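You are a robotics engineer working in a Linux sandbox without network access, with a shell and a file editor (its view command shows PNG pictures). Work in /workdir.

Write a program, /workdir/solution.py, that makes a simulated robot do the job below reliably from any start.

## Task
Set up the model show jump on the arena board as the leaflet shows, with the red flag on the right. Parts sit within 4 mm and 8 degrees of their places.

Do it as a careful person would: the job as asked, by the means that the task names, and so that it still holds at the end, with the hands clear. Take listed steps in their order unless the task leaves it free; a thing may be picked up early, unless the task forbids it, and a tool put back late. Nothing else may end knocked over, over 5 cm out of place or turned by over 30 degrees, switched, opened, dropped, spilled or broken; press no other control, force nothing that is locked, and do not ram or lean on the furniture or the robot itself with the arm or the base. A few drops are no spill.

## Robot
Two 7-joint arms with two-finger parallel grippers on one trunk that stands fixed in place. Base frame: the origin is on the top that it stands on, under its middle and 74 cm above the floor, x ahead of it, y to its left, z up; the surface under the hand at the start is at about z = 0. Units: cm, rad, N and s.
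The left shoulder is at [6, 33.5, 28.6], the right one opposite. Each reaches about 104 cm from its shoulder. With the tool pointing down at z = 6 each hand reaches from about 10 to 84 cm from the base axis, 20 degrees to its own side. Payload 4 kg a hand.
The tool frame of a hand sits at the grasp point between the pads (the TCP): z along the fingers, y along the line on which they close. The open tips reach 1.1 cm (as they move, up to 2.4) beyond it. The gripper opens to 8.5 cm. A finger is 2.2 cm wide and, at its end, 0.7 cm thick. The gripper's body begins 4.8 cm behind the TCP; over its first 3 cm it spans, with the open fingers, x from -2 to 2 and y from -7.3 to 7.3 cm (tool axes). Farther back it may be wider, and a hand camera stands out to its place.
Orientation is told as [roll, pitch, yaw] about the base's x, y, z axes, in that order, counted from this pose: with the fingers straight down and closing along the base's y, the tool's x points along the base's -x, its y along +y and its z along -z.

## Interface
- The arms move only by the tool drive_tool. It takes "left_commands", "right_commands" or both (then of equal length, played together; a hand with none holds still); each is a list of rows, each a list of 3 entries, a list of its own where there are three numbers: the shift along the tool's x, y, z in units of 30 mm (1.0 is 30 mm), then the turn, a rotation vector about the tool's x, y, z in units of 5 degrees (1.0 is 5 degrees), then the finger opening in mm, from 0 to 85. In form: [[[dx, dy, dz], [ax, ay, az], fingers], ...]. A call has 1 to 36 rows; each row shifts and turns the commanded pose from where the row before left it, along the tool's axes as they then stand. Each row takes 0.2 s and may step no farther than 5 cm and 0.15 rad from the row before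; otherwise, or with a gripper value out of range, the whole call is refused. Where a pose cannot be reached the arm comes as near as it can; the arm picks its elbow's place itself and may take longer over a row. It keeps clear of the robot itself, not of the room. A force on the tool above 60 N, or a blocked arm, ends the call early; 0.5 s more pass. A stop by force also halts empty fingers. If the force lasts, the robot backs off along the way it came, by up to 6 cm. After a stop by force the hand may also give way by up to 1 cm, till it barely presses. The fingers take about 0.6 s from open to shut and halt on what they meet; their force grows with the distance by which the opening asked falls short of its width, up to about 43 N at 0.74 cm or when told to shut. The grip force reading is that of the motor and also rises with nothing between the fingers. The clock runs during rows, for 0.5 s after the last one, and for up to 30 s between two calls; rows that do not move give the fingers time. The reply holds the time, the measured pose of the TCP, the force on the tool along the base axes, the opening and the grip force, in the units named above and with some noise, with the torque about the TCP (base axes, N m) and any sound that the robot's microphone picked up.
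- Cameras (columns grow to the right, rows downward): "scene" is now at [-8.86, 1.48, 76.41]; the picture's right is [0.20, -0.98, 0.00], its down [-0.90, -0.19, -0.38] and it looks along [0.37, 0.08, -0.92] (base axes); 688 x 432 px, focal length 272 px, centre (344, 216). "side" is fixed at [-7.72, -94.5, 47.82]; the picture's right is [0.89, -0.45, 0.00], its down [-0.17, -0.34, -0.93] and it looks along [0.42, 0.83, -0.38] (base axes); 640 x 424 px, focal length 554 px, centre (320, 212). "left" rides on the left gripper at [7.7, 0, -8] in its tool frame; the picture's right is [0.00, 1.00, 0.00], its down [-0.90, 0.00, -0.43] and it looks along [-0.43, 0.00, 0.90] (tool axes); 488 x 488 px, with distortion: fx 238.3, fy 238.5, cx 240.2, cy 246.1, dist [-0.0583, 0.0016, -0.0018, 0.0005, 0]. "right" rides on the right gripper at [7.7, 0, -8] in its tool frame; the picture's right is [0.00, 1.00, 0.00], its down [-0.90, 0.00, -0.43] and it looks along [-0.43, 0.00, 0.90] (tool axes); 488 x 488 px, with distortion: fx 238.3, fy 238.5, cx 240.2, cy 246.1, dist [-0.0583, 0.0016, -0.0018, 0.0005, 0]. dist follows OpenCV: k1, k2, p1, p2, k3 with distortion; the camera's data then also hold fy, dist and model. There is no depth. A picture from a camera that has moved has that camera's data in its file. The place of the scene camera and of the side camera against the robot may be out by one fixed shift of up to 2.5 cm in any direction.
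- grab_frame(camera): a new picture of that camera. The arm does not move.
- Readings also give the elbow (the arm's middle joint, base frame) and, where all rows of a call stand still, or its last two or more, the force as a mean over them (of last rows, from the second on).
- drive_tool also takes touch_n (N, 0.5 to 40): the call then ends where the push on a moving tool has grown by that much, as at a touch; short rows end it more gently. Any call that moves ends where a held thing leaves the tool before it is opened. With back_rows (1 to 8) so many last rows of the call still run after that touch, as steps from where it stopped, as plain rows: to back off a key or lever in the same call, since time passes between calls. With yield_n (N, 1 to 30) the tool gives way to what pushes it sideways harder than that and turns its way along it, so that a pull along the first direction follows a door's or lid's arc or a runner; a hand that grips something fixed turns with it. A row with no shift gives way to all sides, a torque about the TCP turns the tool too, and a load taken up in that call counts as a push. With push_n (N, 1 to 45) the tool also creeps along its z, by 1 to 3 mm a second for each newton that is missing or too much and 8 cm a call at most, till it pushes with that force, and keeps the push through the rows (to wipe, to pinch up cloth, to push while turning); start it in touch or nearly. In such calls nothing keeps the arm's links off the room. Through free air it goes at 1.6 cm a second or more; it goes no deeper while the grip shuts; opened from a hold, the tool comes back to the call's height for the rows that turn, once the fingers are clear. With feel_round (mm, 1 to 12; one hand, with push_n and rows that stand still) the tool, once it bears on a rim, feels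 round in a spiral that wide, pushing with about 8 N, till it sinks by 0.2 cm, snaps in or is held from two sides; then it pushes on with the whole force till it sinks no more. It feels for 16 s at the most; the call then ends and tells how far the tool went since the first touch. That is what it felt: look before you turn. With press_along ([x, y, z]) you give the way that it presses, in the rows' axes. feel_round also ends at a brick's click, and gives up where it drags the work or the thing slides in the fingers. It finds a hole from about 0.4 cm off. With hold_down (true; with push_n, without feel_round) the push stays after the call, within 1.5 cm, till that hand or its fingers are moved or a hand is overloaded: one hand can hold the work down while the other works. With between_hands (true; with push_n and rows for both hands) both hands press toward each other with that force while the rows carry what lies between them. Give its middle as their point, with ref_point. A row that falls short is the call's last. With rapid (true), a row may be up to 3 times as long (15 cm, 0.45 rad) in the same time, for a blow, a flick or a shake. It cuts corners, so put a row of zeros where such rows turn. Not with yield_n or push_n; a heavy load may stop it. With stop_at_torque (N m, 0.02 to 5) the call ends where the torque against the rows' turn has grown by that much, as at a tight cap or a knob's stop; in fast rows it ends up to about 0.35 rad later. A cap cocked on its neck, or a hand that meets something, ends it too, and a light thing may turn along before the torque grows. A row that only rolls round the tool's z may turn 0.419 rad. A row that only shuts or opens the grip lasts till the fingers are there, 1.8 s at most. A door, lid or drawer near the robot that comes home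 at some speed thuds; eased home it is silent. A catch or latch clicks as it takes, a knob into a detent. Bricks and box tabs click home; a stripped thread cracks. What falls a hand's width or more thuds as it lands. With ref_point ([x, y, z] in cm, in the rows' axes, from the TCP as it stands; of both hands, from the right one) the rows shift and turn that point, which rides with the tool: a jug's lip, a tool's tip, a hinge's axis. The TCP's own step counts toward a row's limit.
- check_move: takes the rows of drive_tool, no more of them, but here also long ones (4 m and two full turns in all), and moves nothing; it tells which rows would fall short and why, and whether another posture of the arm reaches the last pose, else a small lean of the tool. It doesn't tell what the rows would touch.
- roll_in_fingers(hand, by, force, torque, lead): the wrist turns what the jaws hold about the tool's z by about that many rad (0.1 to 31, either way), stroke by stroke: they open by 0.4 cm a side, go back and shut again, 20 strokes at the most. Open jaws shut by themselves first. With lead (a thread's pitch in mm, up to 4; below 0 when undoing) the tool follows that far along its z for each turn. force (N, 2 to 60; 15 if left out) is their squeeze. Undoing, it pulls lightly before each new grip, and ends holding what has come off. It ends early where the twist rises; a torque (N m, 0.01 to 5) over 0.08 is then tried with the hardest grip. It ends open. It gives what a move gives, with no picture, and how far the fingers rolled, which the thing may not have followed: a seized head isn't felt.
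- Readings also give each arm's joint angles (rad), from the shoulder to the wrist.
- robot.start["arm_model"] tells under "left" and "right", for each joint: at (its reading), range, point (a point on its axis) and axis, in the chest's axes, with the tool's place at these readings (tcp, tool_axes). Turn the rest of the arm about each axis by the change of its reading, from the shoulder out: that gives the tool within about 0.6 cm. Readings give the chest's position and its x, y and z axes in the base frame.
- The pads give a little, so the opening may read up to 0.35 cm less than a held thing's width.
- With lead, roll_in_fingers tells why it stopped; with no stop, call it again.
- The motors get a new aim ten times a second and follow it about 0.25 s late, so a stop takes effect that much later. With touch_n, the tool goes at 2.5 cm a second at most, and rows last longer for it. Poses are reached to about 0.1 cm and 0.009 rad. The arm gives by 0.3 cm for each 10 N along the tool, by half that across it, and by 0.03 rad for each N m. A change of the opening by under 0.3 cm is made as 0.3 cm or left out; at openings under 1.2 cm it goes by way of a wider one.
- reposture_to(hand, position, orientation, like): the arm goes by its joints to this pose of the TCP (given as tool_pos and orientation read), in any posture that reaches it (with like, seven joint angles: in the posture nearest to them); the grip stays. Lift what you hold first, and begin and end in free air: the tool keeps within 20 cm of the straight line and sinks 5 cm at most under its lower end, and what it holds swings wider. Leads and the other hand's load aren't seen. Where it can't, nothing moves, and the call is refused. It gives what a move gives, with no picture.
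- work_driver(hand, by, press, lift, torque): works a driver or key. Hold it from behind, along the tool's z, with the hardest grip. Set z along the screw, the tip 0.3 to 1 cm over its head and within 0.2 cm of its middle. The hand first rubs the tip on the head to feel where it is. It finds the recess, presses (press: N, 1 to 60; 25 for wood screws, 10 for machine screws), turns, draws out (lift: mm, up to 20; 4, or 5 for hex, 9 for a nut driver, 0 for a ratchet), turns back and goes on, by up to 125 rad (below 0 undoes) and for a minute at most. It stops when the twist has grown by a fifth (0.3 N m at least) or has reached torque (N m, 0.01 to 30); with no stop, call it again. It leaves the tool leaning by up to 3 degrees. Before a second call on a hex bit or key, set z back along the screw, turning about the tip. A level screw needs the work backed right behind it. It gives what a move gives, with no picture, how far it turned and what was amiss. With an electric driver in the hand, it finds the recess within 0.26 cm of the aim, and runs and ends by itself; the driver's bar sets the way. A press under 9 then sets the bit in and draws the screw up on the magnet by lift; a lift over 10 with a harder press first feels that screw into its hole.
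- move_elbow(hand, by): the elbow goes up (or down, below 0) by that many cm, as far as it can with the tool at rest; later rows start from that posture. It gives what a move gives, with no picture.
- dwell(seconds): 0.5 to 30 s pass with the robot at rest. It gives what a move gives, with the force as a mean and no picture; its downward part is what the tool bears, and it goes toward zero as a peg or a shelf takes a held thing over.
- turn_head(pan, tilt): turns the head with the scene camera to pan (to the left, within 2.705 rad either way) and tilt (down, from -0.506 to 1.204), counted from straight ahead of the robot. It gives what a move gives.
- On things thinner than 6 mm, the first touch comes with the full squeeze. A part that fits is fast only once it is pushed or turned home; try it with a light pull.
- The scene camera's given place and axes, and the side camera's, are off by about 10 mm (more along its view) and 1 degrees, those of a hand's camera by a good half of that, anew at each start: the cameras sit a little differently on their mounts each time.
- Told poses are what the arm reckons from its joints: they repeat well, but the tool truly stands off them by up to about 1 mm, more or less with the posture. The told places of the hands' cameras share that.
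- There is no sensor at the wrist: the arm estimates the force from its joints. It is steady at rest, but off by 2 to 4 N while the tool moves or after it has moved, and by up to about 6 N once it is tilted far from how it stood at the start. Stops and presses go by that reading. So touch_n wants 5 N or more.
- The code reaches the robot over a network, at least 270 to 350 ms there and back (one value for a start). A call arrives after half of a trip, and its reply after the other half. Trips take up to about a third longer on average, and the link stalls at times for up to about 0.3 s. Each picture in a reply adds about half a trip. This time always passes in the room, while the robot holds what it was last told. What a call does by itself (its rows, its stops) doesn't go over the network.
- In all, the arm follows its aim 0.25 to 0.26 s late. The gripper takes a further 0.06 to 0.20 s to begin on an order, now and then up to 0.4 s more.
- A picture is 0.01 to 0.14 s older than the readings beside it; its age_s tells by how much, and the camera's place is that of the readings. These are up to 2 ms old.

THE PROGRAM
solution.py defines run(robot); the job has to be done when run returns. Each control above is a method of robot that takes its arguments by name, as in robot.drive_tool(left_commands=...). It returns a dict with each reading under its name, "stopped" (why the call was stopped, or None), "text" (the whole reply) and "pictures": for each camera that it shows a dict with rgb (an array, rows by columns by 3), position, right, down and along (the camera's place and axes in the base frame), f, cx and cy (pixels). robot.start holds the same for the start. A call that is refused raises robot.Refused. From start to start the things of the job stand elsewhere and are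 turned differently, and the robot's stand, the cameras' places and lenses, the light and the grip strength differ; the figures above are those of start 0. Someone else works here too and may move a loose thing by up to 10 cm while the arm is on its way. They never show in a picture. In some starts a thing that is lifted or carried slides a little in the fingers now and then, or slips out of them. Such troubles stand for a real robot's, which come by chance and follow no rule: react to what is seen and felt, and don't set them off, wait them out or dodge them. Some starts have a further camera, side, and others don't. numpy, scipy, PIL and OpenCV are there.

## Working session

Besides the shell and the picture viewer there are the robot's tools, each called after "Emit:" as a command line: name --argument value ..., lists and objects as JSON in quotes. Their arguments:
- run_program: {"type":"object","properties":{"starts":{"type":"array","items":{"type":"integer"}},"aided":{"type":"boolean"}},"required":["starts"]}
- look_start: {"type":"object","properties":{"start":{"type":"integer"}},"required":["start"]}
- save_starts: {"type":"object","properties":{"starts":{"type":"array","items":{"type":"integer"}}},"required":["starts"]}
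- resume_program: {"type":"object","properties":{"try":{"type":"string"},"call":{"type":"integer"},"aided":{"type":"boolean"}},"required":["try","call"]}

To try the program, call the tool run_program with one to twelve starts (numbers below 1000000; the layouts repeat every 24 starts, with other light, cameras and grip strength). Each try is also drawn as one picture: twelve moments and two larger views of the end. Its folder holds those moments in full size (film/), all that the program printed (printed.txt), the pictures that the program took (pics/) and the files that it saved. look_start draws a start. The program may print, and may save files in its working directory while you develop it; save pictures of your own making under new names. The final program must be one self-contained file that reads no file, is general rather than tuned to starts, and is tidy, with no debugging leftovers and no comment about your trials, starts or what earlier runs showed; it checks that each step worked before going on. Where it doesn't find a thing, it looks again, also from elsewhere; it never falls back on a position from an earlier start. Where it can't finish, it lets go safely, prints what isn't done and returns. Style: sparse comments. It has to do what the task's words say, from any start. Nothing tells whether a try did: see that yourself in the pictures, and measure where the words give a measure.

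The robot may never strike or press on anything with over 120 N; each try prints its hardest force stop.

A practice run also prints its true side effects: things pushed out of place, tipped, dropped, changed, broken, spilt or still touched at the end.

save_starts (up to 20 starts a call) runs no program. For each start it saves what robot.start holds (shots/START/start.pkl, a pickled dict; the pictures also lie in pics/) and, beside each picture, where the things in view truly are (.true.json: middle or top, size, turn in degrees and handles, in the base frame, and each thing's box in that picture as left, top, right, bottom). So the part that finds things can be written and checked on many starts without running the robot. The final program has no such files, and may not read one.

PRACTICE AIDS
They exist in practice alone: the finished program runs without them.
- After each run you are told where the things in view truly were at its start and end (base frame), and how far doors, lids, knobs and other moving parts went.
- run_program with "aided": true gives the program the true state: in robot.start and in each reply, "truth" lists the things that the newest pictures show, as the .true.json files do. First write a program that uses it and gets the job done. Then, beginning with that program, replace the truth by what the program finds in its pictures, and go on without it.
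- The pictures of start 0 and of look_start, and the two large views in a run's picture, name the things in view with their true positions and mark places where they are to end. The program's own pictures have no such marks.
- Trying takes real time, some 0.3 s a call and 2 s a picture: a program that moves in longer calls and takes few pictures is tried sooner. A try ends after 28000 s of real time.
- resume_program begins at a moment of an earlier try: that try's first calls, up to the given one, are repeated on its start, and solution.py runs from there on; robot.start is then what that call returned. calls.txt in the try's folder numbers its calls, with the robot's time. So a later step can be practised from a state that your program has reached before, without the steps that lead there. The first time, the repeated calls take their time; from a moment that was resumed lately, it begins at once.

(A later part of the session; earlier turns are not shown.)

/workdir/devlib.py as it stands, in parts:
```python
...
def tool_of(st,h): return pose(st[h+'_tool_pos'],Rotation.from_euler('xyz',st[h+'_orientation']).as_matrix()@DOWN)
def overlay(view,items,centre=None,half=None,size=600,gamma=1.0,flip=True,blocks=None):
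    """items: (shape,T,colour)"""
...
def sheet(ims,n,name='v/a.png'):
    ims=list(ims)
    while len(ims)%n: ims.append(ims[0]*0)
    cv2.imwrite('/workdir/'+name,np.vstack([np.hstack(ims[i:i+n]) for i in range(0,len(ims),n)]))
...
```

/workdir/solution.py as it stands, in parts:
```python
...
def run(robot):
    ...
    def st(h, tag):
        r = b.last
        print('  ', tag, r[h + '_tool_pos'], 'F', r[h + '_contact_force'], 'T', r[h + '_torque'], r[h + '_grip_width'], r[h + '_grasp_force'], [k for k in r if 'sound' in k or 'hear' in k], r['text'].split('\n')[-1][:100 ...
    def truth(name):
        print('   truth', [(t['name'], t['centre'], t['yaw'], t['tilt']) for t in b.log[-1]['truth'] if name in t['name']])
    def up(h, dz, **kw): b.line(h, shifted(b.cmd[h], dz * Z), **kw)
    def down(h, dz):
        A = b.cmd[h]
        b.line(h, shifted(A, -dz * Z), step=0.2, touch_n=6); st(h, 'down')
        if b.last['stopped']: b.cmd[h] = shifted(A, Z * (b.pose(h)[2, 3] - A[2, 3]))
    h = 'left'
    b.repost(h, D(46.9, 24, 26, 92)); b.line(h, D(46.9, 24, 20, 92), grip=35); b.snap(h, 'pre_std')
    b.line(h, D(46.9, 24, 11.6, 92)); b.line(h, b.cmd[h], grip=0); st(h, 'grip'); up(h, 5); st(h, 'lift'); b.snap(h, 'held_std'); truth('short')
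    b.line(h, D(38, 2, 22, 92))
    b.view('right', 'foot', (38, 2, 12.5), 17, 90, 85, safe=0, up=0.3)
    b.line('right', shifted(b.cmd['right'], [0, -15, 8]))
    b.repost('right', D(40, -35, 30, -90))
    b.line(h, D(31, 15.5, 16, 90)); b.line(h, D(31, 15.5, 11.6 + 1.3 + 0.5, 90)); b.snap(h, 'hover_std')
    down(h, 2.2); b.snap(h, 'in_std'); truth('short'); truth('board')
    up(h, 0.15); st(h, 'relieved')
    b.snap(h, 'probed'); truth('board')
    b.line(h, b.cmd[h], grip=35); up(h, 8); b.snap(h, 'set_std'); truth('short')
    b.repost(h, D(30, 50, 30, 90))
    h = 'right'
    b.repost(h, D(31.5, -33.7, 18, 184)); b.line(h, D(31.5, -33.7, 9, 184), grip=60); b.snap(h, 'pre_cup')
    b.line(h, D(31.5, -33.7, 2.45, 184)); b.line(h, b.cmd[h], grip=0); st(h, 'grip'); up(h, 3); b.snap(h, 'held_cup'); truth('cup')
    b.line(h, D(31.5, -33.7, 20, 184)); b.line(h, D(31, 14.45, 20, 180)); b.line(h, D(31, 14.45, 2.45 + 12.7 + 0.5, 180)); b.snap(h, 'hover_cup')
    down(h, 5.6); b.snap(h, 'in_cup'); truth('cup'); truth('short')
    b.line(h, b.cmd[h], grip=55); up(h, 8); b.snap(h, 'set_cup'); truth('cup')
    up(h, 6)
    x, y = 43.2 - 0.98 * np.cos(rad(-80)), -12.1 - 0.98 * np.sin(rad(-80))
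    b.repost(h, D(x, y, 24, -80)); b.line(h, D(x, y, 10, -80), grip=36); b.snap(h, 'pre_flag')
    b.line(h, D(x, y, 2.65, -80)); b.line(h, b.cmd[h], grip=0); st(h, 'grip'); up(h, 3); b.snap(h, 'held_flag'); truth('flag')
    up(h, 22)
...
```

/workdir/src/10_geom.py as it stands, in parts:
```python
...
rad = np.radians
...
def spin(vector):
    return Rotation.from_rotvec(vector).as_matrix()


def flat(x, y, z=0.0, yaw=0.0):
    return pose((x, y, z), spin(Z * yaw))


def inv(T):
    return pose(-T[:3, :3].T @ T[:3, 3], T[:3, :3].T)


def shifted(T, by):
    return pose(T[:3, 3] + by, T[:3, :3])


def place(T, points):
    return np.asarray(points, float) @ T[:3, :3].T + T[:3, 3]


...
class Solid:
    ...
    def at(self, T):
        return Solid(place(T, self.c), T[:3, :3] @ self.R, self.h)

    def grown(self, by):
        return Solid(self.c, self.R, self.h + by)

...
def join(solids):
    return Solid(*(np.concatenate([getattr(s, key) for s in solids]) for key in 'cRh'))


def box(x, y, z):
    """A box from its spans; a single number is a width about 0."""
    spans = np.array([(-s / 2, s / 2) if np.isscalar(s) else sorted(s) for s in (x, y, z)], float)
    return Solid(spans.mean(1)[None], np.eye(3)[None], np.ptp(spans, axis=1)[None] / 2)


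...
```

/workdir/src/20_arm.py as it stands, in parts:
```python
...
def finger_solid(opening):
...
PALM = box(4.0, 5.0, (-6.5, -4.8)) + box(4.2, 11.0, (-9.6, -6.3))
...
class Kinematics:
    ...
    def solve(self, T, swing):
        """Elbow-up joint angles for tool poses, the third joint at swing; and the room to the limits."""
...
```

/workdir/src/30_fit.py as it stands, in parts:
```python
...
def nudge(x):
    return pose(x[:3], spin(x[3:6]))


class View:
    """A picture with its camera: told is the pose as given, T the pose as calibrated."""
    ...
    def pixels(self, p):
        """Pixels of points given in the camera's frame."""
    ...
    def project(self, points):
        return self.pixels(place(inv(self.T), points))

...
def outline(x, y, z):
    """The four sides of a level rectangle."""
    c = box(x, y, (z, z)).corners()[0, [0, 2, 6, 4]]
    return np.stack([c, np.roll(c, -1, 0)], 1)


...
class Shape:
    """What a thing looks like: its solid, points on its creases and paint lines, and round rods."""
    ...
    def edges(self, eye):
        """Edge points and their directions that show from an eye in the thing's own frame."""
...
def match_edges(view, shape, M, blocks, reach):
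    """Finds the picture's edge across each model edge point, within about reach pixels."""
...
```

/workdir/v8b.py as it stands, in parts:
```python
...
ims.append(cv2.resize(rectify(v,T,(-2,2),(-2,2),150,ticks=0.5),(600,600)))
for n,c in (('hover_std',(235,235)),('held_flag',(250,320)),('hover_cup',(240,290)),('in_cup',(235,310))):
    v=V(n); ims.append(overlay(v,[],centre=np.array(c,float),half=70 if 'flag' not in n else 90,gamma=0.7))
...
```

View /workdir/v/a.png

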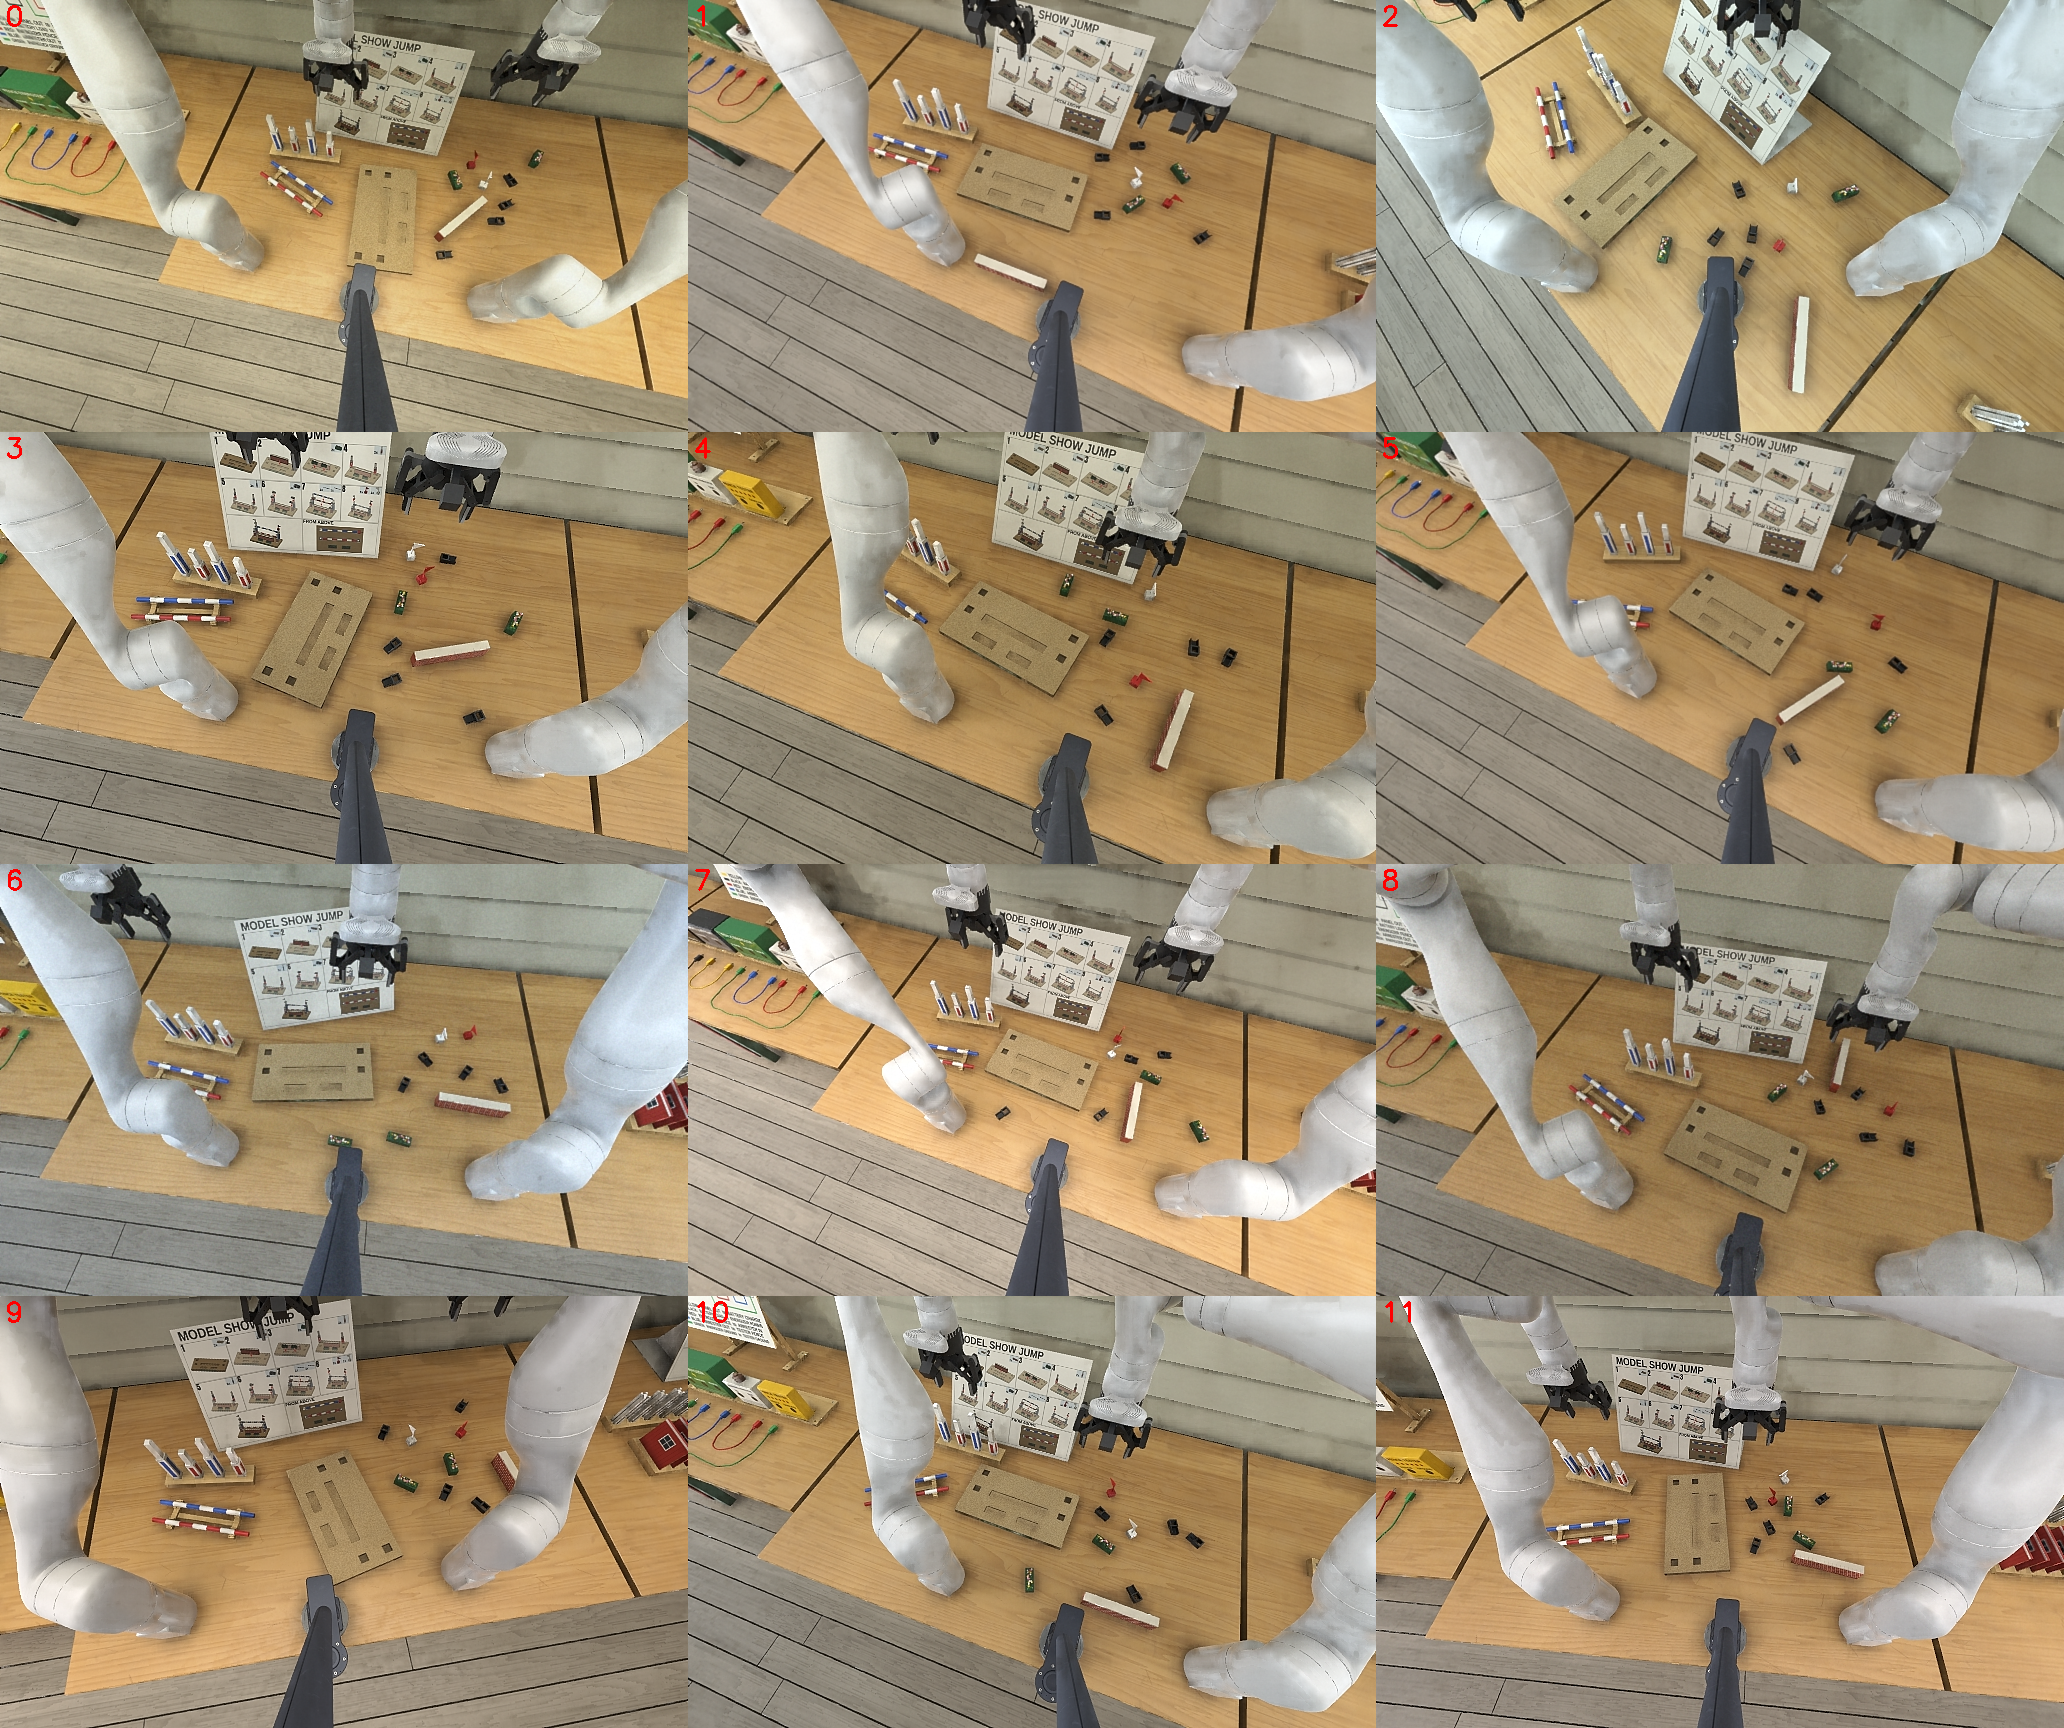

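View /workdir/v/b.png

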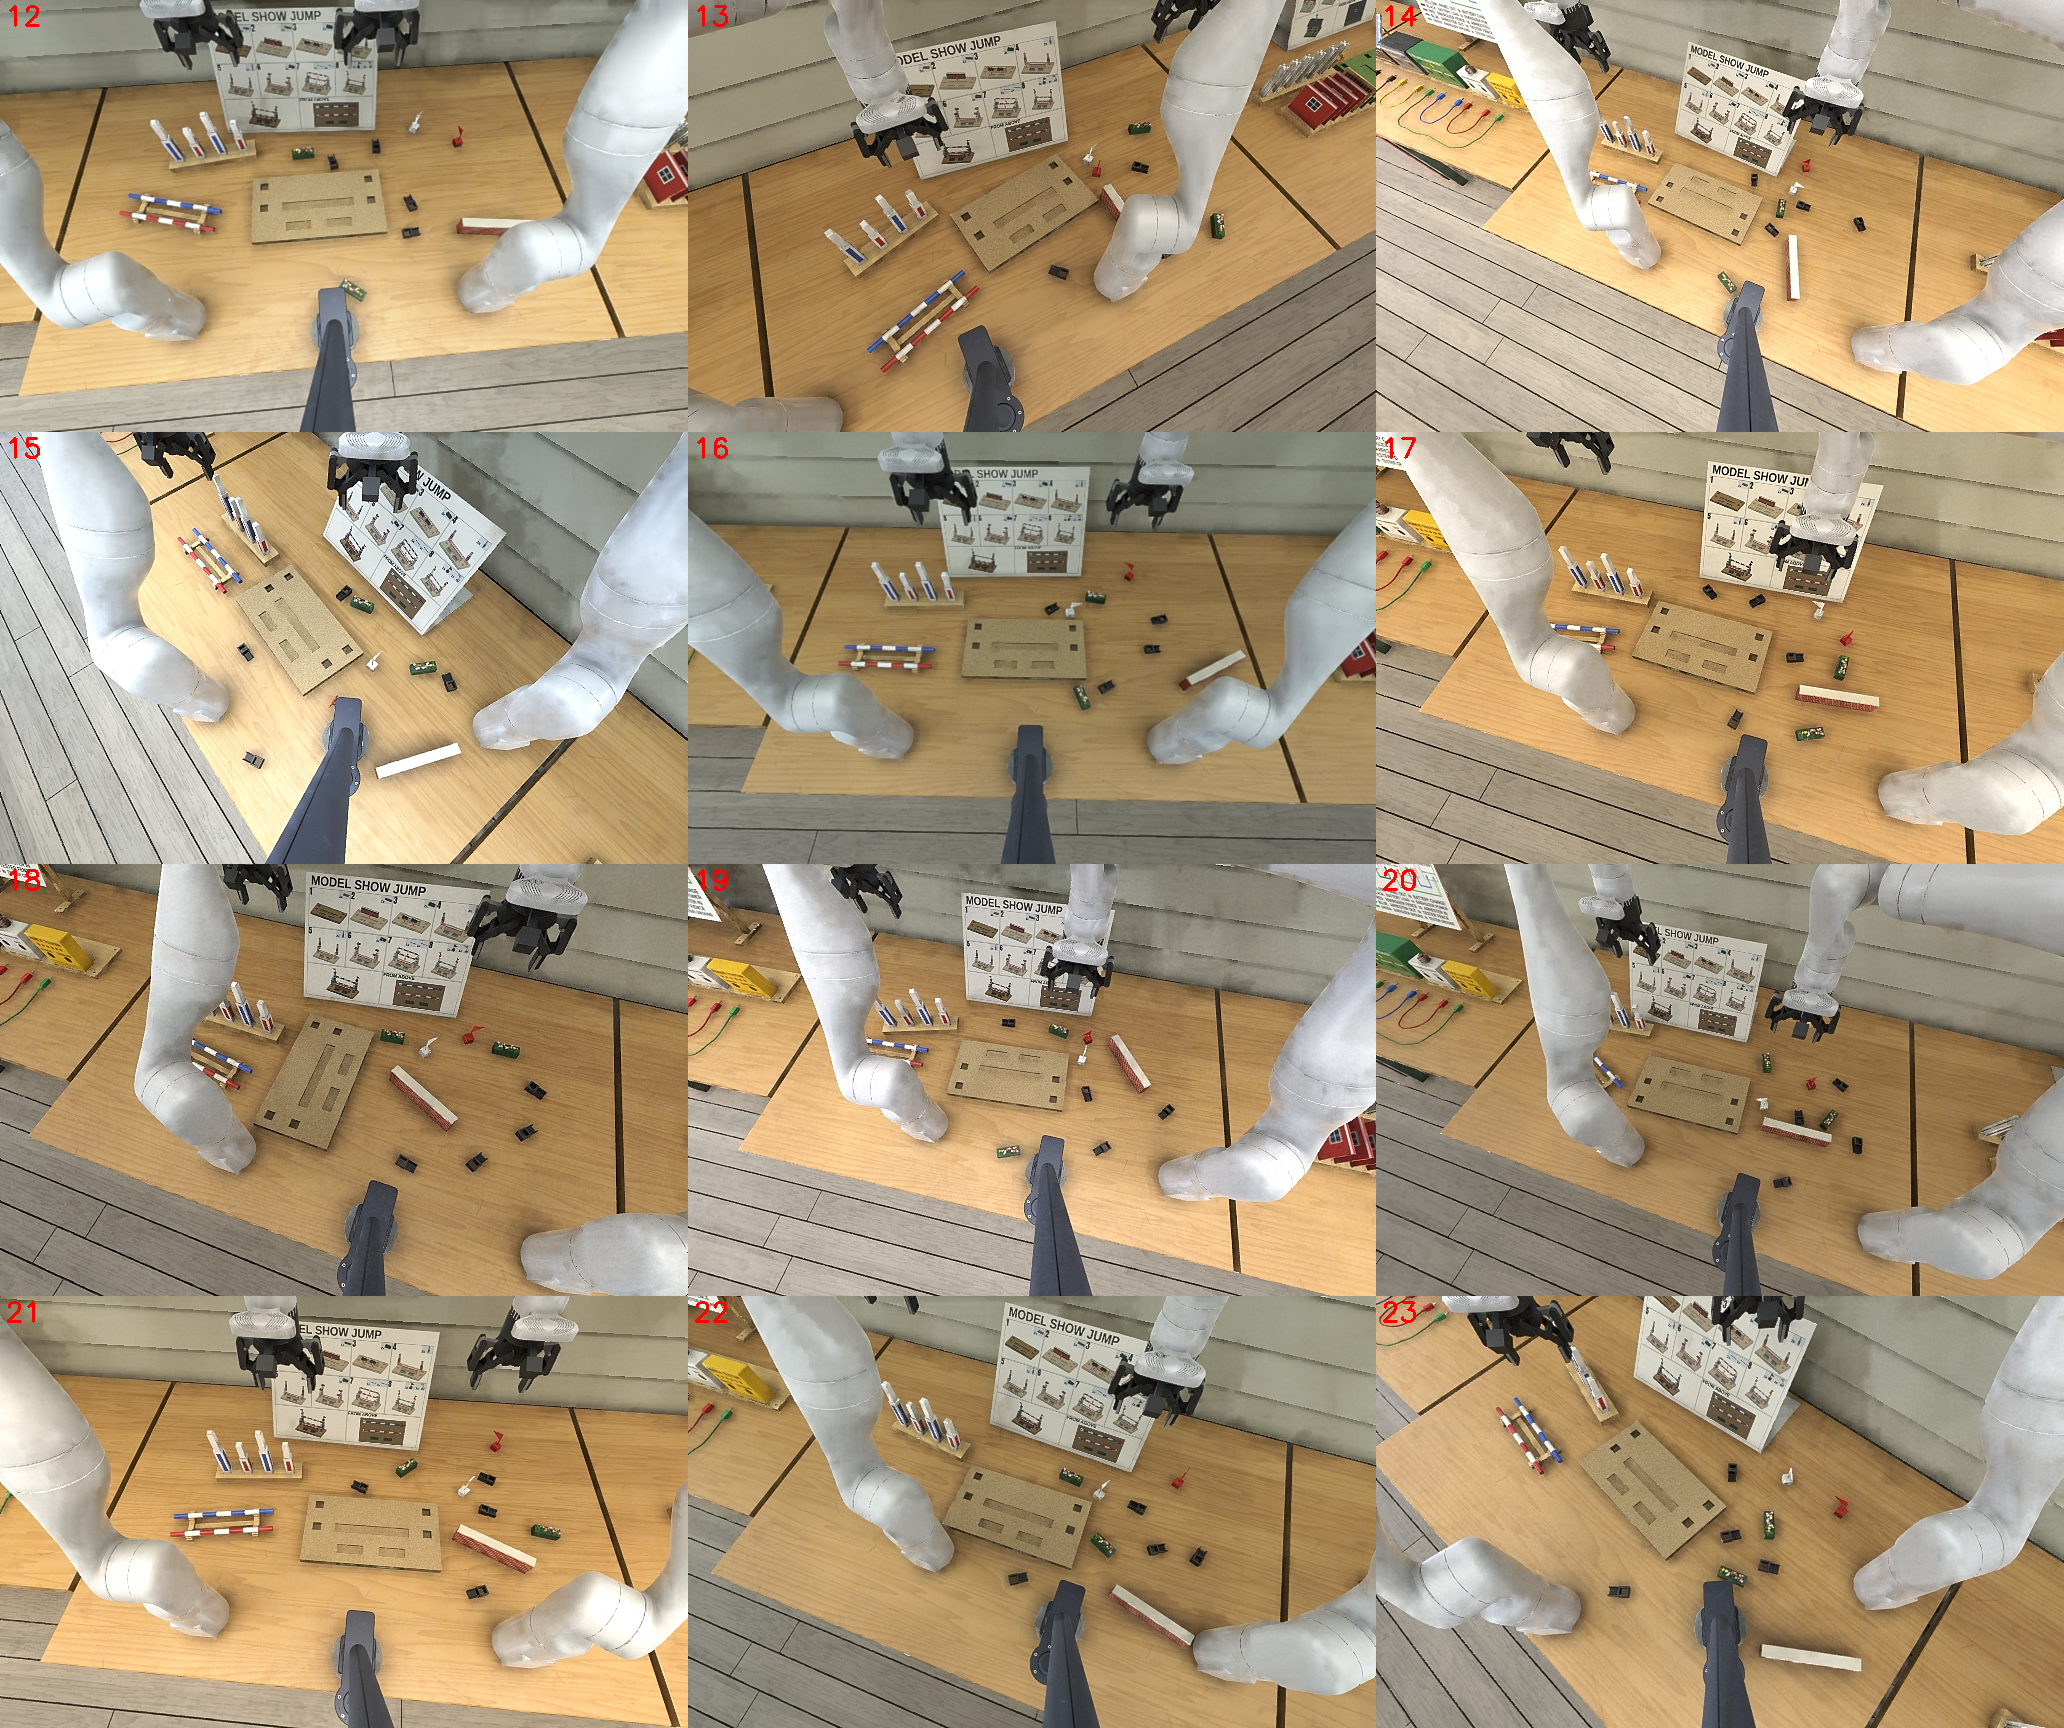

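```bash
cd /workdir && cat m1.py | head -60; python3 - <<'E'
from devlib import *
L=pickle.load(open('runs/006_start16/log.pkl','rb'))
for t in L[0]['truth']: print(t)
print([ (i,e['name']) for i,e in enumerate(L)])
L=pickle.load(open('runs/008_start16/log.pkl','rb'))
print(L[-1]['truth'][0])
E
```

```text
from devlib import *
L=pickle.load(open('runs/006_start16/log.pkl','rb'))
def board_shape(g):
    sx,sy,sw,wl,ww,px,py,pl,pw,fy,bl,bw=g
    lines=[outline(bl,bw,1.8),outline(wl,(fy-ww/2,fy+ww/2),1.8)]
    for s in (1,-1):
        lines+=[outline((s*sx-sw/2,s*sx+sw/2),(y-sw/2,y+sw/2),1.8) for y in (fy,sy)]
        lines+=[outline((s*px-pl/2,s*px+pl/2),(py-pw/2,py+pw/2),1.8)]
    return np.vstack(lines)
g=np.array([13.5,6.2,2.1,18.2,2.4,5,-5.5,6.2,2.4,0,33,18.])
B=flat(31,2,0,rad(-90))
mounts={}
for h in ('right','left'):
    ls=[l for l in L if l['cam']==h and l['name'] in('board','socket')]
    views=[View(l['pic']) for l in ls]
    sh=Shape(box(33,18,(0,1.79)),0.4,creased=box(1,1,1).at(flat(0,0,0.9)),lines=board_shape(g))
    sights=[(v,sh,(finger_solid(8.5)+PALM).grown(0.6).at(tool_of(l['state'],h))) for v,l in zip(views,ls)]
    r=fit_edges(sights,lambda x:[inv(v.told@nudge(x))@B@flat(x[6],x[7],x[9],x[8]) for v in views],[.6]*3+[.012]*3+[.3,.3,.02,.03],[20,14,10,7,5,3,2,2,1.5])
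    print(h,r.x[:3],np.degrees(r.x[3:6]),r.x[6:],r.spread,np.round(r.score,2))
    mounts[h]=nudge(r.x); Bh=B@flat(r.x[6],r.x[7],r.x[9],r.x[8])
    for v in views: v.T=v.told@mounts[h]
    # per-line offsets in the board plane
    if h=='right':
        lines=board_shape(g); acc={}
        for v,m in zip(views,r.found):
            P=place(inv(Bh),v.on_level(m.uv,1.8+r.x[9]))
            for i,(a,b) in enumerate(lines):
                ax=0 if abs(a[0]-b[0])<1e-6 else 1
                sel=(np.abs(m.p[:,ax]-a[ax])<1e-6)&(m.p[:,1-ax]>min(a[1-ax],b[1-ax]))&(m.p[:,1-ax]<max(a[1-ax],b[1-ax]))&(m.weight>0.5)
                if sel.sum()>2: acc.setdefault((i,'xy'[ax],round(a[ax],2)),[]).append(np.median(P[sel,ax]))
        for k,v in sorted(acc.items()): print(k,np.round(np.median(v),3),np.round(v,2))
        sheet([overlay(v,[(sh,Bh,(0,0,255))]) for v in (views[2],views[6],views[9])],3)
pickle.dump(mounts,open('mounts16.pkl','wb'))
{'name': 'arena board', 'centre': [31.0, 2.0, 0.9], 'size': [33.0, 18.0, 1.8], 'yaw': -90.0, 'tilt': 0, 'foot_top_z': [0.0, 1.8]}
{'name': 'short standard', 'centre': [46.5, 35.2, 6.6], 'size': [2.0, 2.0, 12.2], 'yaw': -88.0, 'tilt': 0, 'foot_top_z': [0.5, 12.7]}
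{'name': 'jump cup', 'centre': [20.1, -19.8, 0.8], 'size': [4.3, 2.2, 1.6], 'yaw': -61.0, 'tilt': 0, 'foot_top_z': [0.0, 1.6]}
{'name': 'short standard', 'centre': [46.9, 24.0, 6.6], 'size': [2.0, 2.0, 12.2], 'yaw': -88.0, 'tilt': 0, 'foot_top_z': [0.5, 12.7]}
{'name': 'jump cup', 'centre': [44.6, -5.9, 0.8], 'size': [4.3, 2.2, 1.6], 'yaw': -56.0, 'tilt': 0, 'foot_top_z': [0.0, 1.6]}
{'name': 'red striped pole', 'centre': [24.7, 39.0, 1.8], 'size': [24.5, 1.2, 1.2], 'yaw': -91.0, 'tilt': 11, 'foot_top_z': [1.1, 2.5]}
{'name': 'tall standard', 'centre': [46.2, 40.8, 8.6], 'size': [2.0, 2.0, 16.2], 'yaw': -88.0, 'tilt': 0, 'foot_top_z': [0.5, 16.7]}
{'name': 'jump cup', 'centre': [41.3, -37.2, 0.8], 'size': [4.3, 2.2, 1.6], 'yaw': 103.0, 'tilt': 0, 'foot_top_z': [0.0, 1.6]}
{'name': 'tall standard', 'centre': [46.7, 29.6, 8.6], 'size': [2.0, 2.0, 16.2], 'yaw': -88.0, 'tilt': 0, 'foot_top_z': [0.5, 16.7]}
{'name': 'jump cup', 'centre': [31.5, -33.7, 0.8], 'size': [4.3, 2.2, 1.6], 'yaw': -86.0, 'tilt': 0, 'foot_top_z': [0.0, 1.6]}
{'name': 'blue striped pole', 'centre': [29.7, 39.0, 1.8], 'size': [24.5, 1.2, 1.2], 'yaw': -91.0, 'tilt': 11, 'foot_top_z': [1.1, 2.5]}
{'name': 'brick wall', 'centre': [24.5, -47.5, 2.5], 'size': [18.0, 2.2, 5.0], 'yaw': 117.0, 'tilt': 0, 'foot_top_z': [0.0, 5.0]}
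{'name': 'flower planter', 'centre': [16.9, -13.0, 1.6], 'size': [6.0, 2.2, 3.1], 'yaw': -160.0, 'tilt': 0, 'foot_top_z': [0.0, 3.1]}
{'name': 'white flag', 'centre': [43.2, -12.1, 3.0], 'size': [4.0, 2.1, 6.0], 'yaw': -80.0, 'tilt': 0, 'foot_top_z': [0.0, 6.0]}
{'name': 'flower planter', 'centre': [48.4, -18.9, 1.6], 'size': [6.0, 2.2, 3.1], 'yaw': -99.0, 'tilt': 0, 'foot_top_z': [0.0, 3.1]}
{'name': 'red flag', 'centre': [58.2, -29.8, 3.0], 'size': [4.0, 2.1, 6.0], 'yaw': 46.0, 'tilt': 0, 'foot_top_z': [0.0, 6.0]}
[(0, 'board'), (1, 'board'), (2, 'board'), (3, 'board'), (4, 'board'), (5, 'board'), (6, 'finger'), (7, 'finger'), (8, 'finger'), (9, 'finger'), (10, 'finger'), (11, 'socket'), (12, 'socket'), (13, 'socket'), (14, 'socket'), (15, 'cup'), (16, 'cup'), (17, 'cup'), (18, 'cup'), (19, 'flag'), (20, 'flag'), (21, 'flag'), (22, 'flag'), (23, 'planter'), (24, 'planter'), (25, 'wall'), (26, 'wall'), (27, 'board'), (28, 'board'), (29, 'board'), (30, 'board'), (31, 'board'), (32, 'finger'), (33, 'finger'), (34, 'finger'), (35, 'finger'), (36, 'finger'), (37, 'rack'), (38, 'rack'), (39, 'rack'), (40, 'pole'), (41, 'pole'), (42, 'leaflet')]
{'name': 'arena board', 'centre': [31.0, 2.0, 0.9], 'size': [33.0, 18.0, 1.8], 'yaw': -90.0, 'tilt': 0, 'foot_top_z': [0.0, 1.8]}
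```

```bash
cd /workdir && cat > v6.py <<'E'
from devlib import *
L=pickle.load(open('runs/006_start16/log.pkl','rb'))
M=pickle.load(open('mounts16.pkl','rb'))
ims=[]
for i,p,h in ((23,(52.8,-19,1.5),60),(24,(52.8,-19,1.5),60),(25,None,0),(26,None,0),(40,None,0),(41,None,0),(20,None,0),(21,None,0)):
    e=L[i]; v=View(e['pic'],M[e['cam']])
    nm={'planter':'planter','wall':'wall','pole':'pole','flag':'flag'}
    key=[k for k in nm if k in e['name']][0]
    ts=[t for t in e['truth'] if key in t['name']]
    uv=[v.project(np.array(t['centre'],float)) for t in ts]
    c=min(uv,key=lambda u:np.linalg.norm(u-(244,215)))
    ims.append(overlay(v,[],centre=c,half={'planter':70,'wall':170,'pole':170,'flag':80}[key],size=480,gamma=0.8))
sheet(ims,4)
E
python3 v6.py
```

```text
(no output)
```

View /workdir/v/a.png

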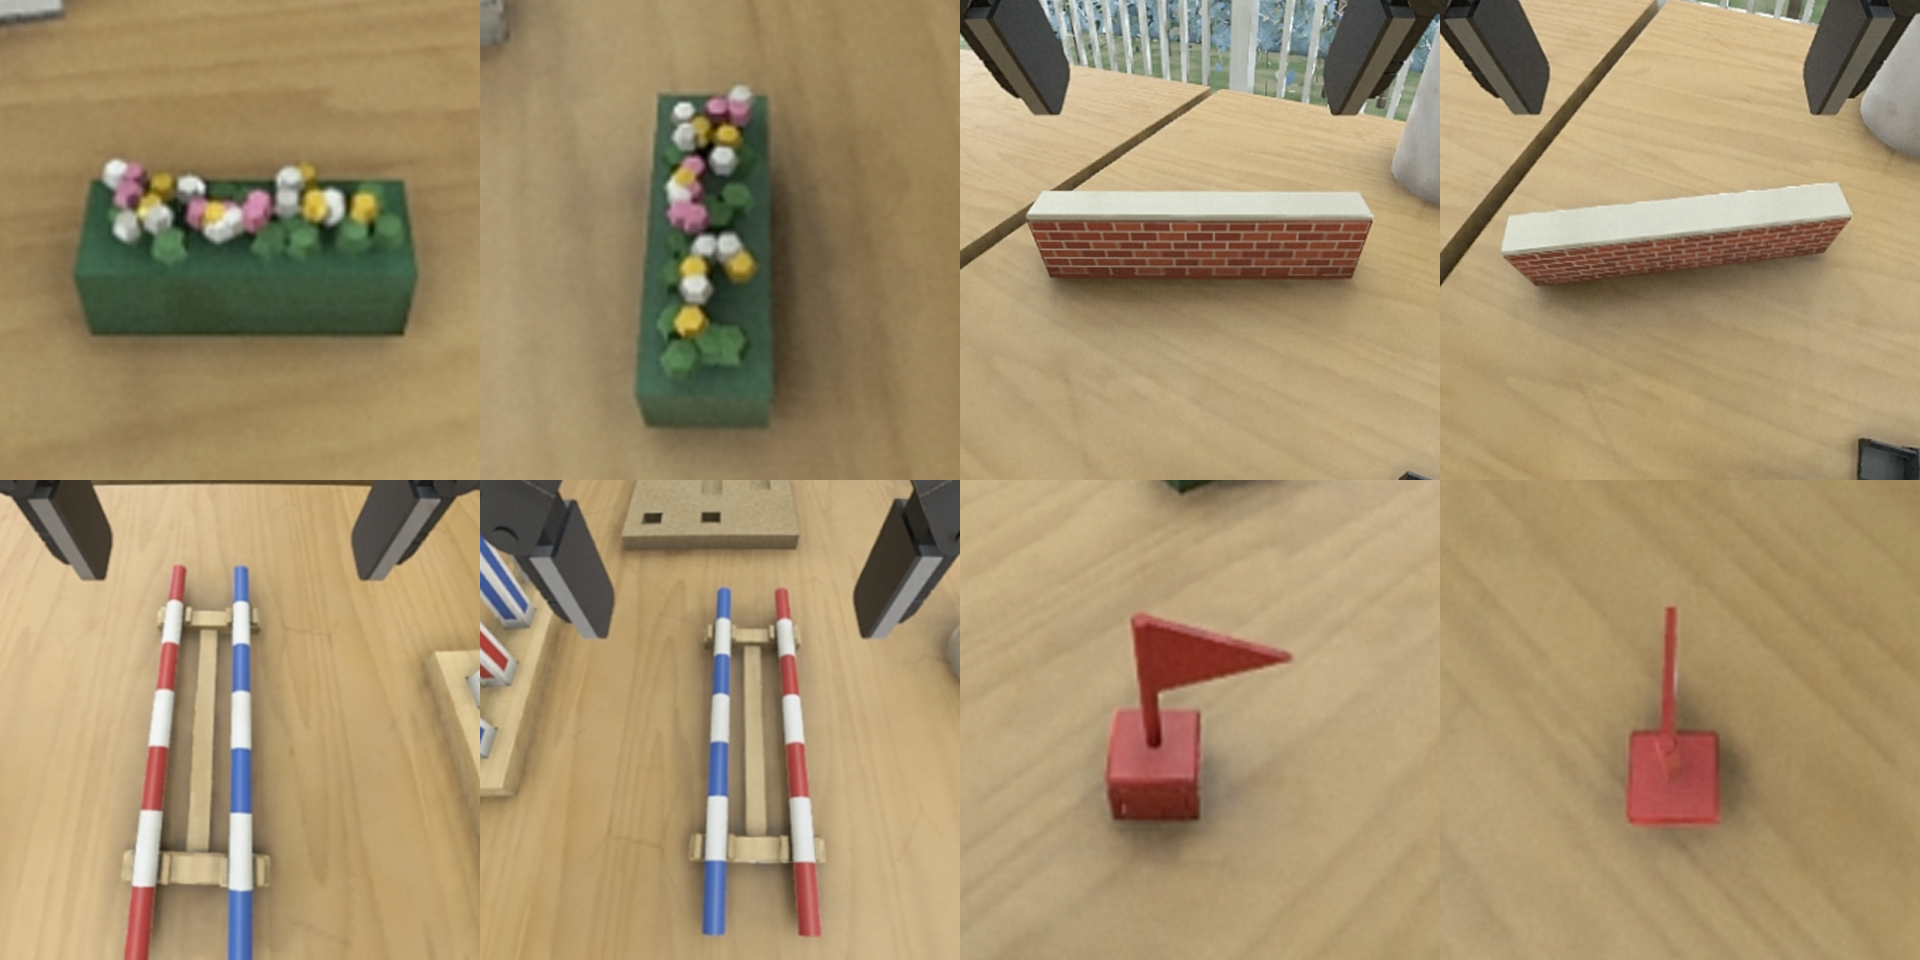

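```bash
cd /workdir && cat > dims.py <<'E'
from devlib import *
from scipy.spatial import cKDTree
L6=pickle.load(open('runs/006_start16/log.pkl','rb'))
L8={e['name']:e for e in pickle.load(open('runs/008_start16/log.pkl','rb'))}
M=pickle.load(open('mounts16.pkl','rb'))
def V(e):
    v=View(e['pic'],M[e['cam']]); h=e['cam']
    v.robot=(finger_solid(e['state'][h+'_grip_width'])+PALM).grown(0.15).at(tool_of(e['state'],h)); return v
def fitdims(make,d0,obs,name,sig=0.15,reaches=(8,5,3,2,2,1.5,1.5)):
    """obs: list of (view,T). each obs gets own 6dof with priors"""
    keys=list(d0); d=np.array([d0[k] for k in keys],float); nd=len(d)
    s=np.concatenate([np.full(nd,sig)]+[[.3,.3,.05,.004,.004,.05]]*len(obs))
    x=np.zeros(len(s))
    for reach in reaches:
        dd=d+x[:nd]*sig; sh=make(**dict(zip(keys,dd)))
        pert=[make(**dict(zip(keys,dd+1e-3*e))) for e in np.eye(nd)]
        Js,rs,ws=[],[],[]
        for i,(v,T) in enumerate(obs):
            xi=(x*s)[nd+6*i:nd+6*i+6]; Mx=lambda xi:inv(v.T)@T@nudge(xi)
            m=match_edges(v,sh,Mx(xi),v.robot.at(inv(v.T)),reach)
            f=lambda Mm,p:((v.pixels(place(Mm,p))-m.uv)*m.normal).sum(1)
            r=f(Mx(xi),m.p); J=np.zeros((len(r),len(s)))
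            for k in range(6): J[:,nd+6*i+k]=(f(Mx(xi+1e-5*np.eye(6)[k]),m.p)-r)/1e-5*s[nd+6*i+k]
            for k,p in enumerate(pert):
                pp=p.edges(inv(Mx(xi))[:3,3])[0]; dist,j=cKDTree(pp).query(m.p)
                J[:,k]=np.where(dist<0.005,(f(Mx(xi),pp[j])-r)/1e-3*sig,0)*(reach<6)
            Js.append(J);rs.append(r);ws.append(m.weight)
        J,r,wt=np.vstack(Js),np.concatenate(rs),np.concatenate(ws); step=0*x
        for _ in range(6):
            w=4*wt/(1+((r+J@step)/(0.3*reach))**2)**2/max(1,reach/2)
            H=J.T@(w[:,None]*J)+np.eye(len(x)); step=-np.linalg.solve(H,J.T@(w*r)+x)
        x+=step
    dd=d+x[:nd]*sig; sp=np.sqrt(np.diag(np.linalg.inv(H)))[:nd]*sig
    print(name,' '.join('%s=%.3f(%.3f)'%t for t in zip(keys,dd,sp)))
    sh=make(**dict(zip(keys,dd)))
    return [overlay(v,[(sh,T@nudge((x*s)[nd+6*i:nd+6*i+6]),(0,0,255) if 'flag' not in name else (255,0,0))],size=400,gamma=.7,blocks=v.robot) for i,(v,T) in enumerate(obs)]
def back(x,y,yaw,d,z=0): return flat(x,y,z,rad(yaw))@flat(-d,0)
def cup(o,i,h,l,co,ci,ch,f):
    o,i,co,ci=o/2,i/2,co/2,ci/2
    s=join([box((a*i,a*o),2*o,(0,h)) for a in(1,-1)]+[box(2*o,(a*i,a*o),(0,h)) for a in(1,-1)]+[box((o-.1,l),(a*ci,a*co),(0,ch)) for a in(1,-1)]+[box((o-.1,l),2*co,(0,f))])
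    return Shape(s,0.2)
def flag(w,h,r,top,lo,tip,tz):
    return Shape(box(w,w,(0,h)),0.2,lines=[[(0.17,0,top),(tip,0,tz)],[(0.3,0,lo),(tip,0,tz)]],rods=[((0,0,h),(0,0,lo),r)])
def std(w,sh,pw,top,a,lo,hi):
    lines=[]
    for k in range(4):
        c=np.array([(w/2,-a/2,lo),(w/2,a/2,lo),(w/2,a/2,hi),(w/2,-a/2,hi)])@spin(Z*k*np.pi/2).T
        lines+=list(np.stack([c,np.roll(c,-1,0)],1))
    return Shape(box(w,w,(0,sh))+box(pw,pw,(sh-.5,top)),0.25,lines=lines)
def plant(l,w,h): return Shape(box(l,w,(0,h)),0.25)
def wall(l,w,h,c): return Shape(box(l,w,(0,h)),0.4,lines=outline(l,w,c))
if __name__=='__main__':
    ims=[]
    C=back(31.5,-33.7,-86,1.05)
    ims+=fitdims(cup,dict(o=2.18,i=1.55,h=1.6,l=3.19,co=1.8,ci=1.5,ch=1.25,f=.25),[(V(L8['pre_cup']),C),(V(L8['pre_cup']),back(41.3,-37.2,103,1.05)),(V(L8['held_cup']),shifted(C,3.07*Z)),(V(L8['held_cup']),back(41.3,-37.2,103,1.05)),(V(L8['held_flag']),back(44.6,-5.9,-56,1.05))],'cup')
    F=back(58.2,-29.8,46,.98)
    ims+=fitdims(flag,dict(w=2.1,h=1.6,r=.175,top=5.95,lo=3.5,tip=3.0,tz=4.7),[(V(L6[i]),F) for i in range(19,23)]+[(V(L8['held_flag']),back(43.2,-12.1,-80,.98,3))],'flag')
    sheet(ims,5,'v/a.png'); ims=[]
    S=flat(46.9,24.05,.5,rad(-88))
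    ims+=fitdims(std,dict(w=2,sh=7.5,pw=1.4,top=12.05,a=1.1,lo=2.3,hi=6.4),[(V(L6[i]),S) for i in (37,38,39)]+[(V(L8['held_std']),shifted(S,5.05*Z)),(V(L8['foot']),flat(38,2,10.9+.2)),(V(L8['set_cup']),flat(31,15.5,.6)),(V(L8['set_std']),flat(31,15.5,.6))],'short')
    S=flat(46.7,29.6,.5,rad(-88))
    ims+=fitdims(std,dict(w=2,sh=10.5,pw=1.4,top=16.05,a=1.1,lo=2.3,hi=9.4),[(V(L6[i]),S) for i in (37,38,39)],'tall')
    ims+=fitdims(plant,dict(l=6,w=2.2,h=2.2),[(V(L6[i]),flat(48.4,-18.9,0,rad(-99))) for i in (23,24)],'planter')
    ims+=fitdims(wall,dict(l=18,w=2.2,h=5,c=4.75),[(V(L6[i]),flat(24.5,-47.5,0,rad(117))) for i in (25,26)],'wall')
    sheet(ims,5,'v/b.png')
E
python3 dims.py
```

```text
cup o=2.175(0.006) i=1.531(0.005) h=1.654(0.013) l=3.249(0.012) co=1.647(0.010) ci=1.635(0.004) ch=1.270(0.064) f=0.280(0.017)
flag w=2.098(0.010) h=1.667(0.019) r=0.178(0.005) top=6.124(0.033) lo=3.759(0.028) tip=2.954(0.049) tz=4.765(0.039)
short w=2.033(0.006) sh=7.438(0.024) pw=1.425(0.006) top=11.978(0.024) a=1.058(0.007) lo=2.367(0.023) hi=6.463(0.025)
tall w=2.016(0.013) sh=10.572(0.057) pw=1.415(0.010) top=16.140(0.042) a=1.069(0.011) lo=2.362(0.092) hi=9.459(0.061)
planter l=6.104(0.020) w=2.238(0.011) h=2.050(0.021)
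wall l=18.234(0.039) w=2.249(0.017) h=4.851(0.020) c=4.645(0.028)
```

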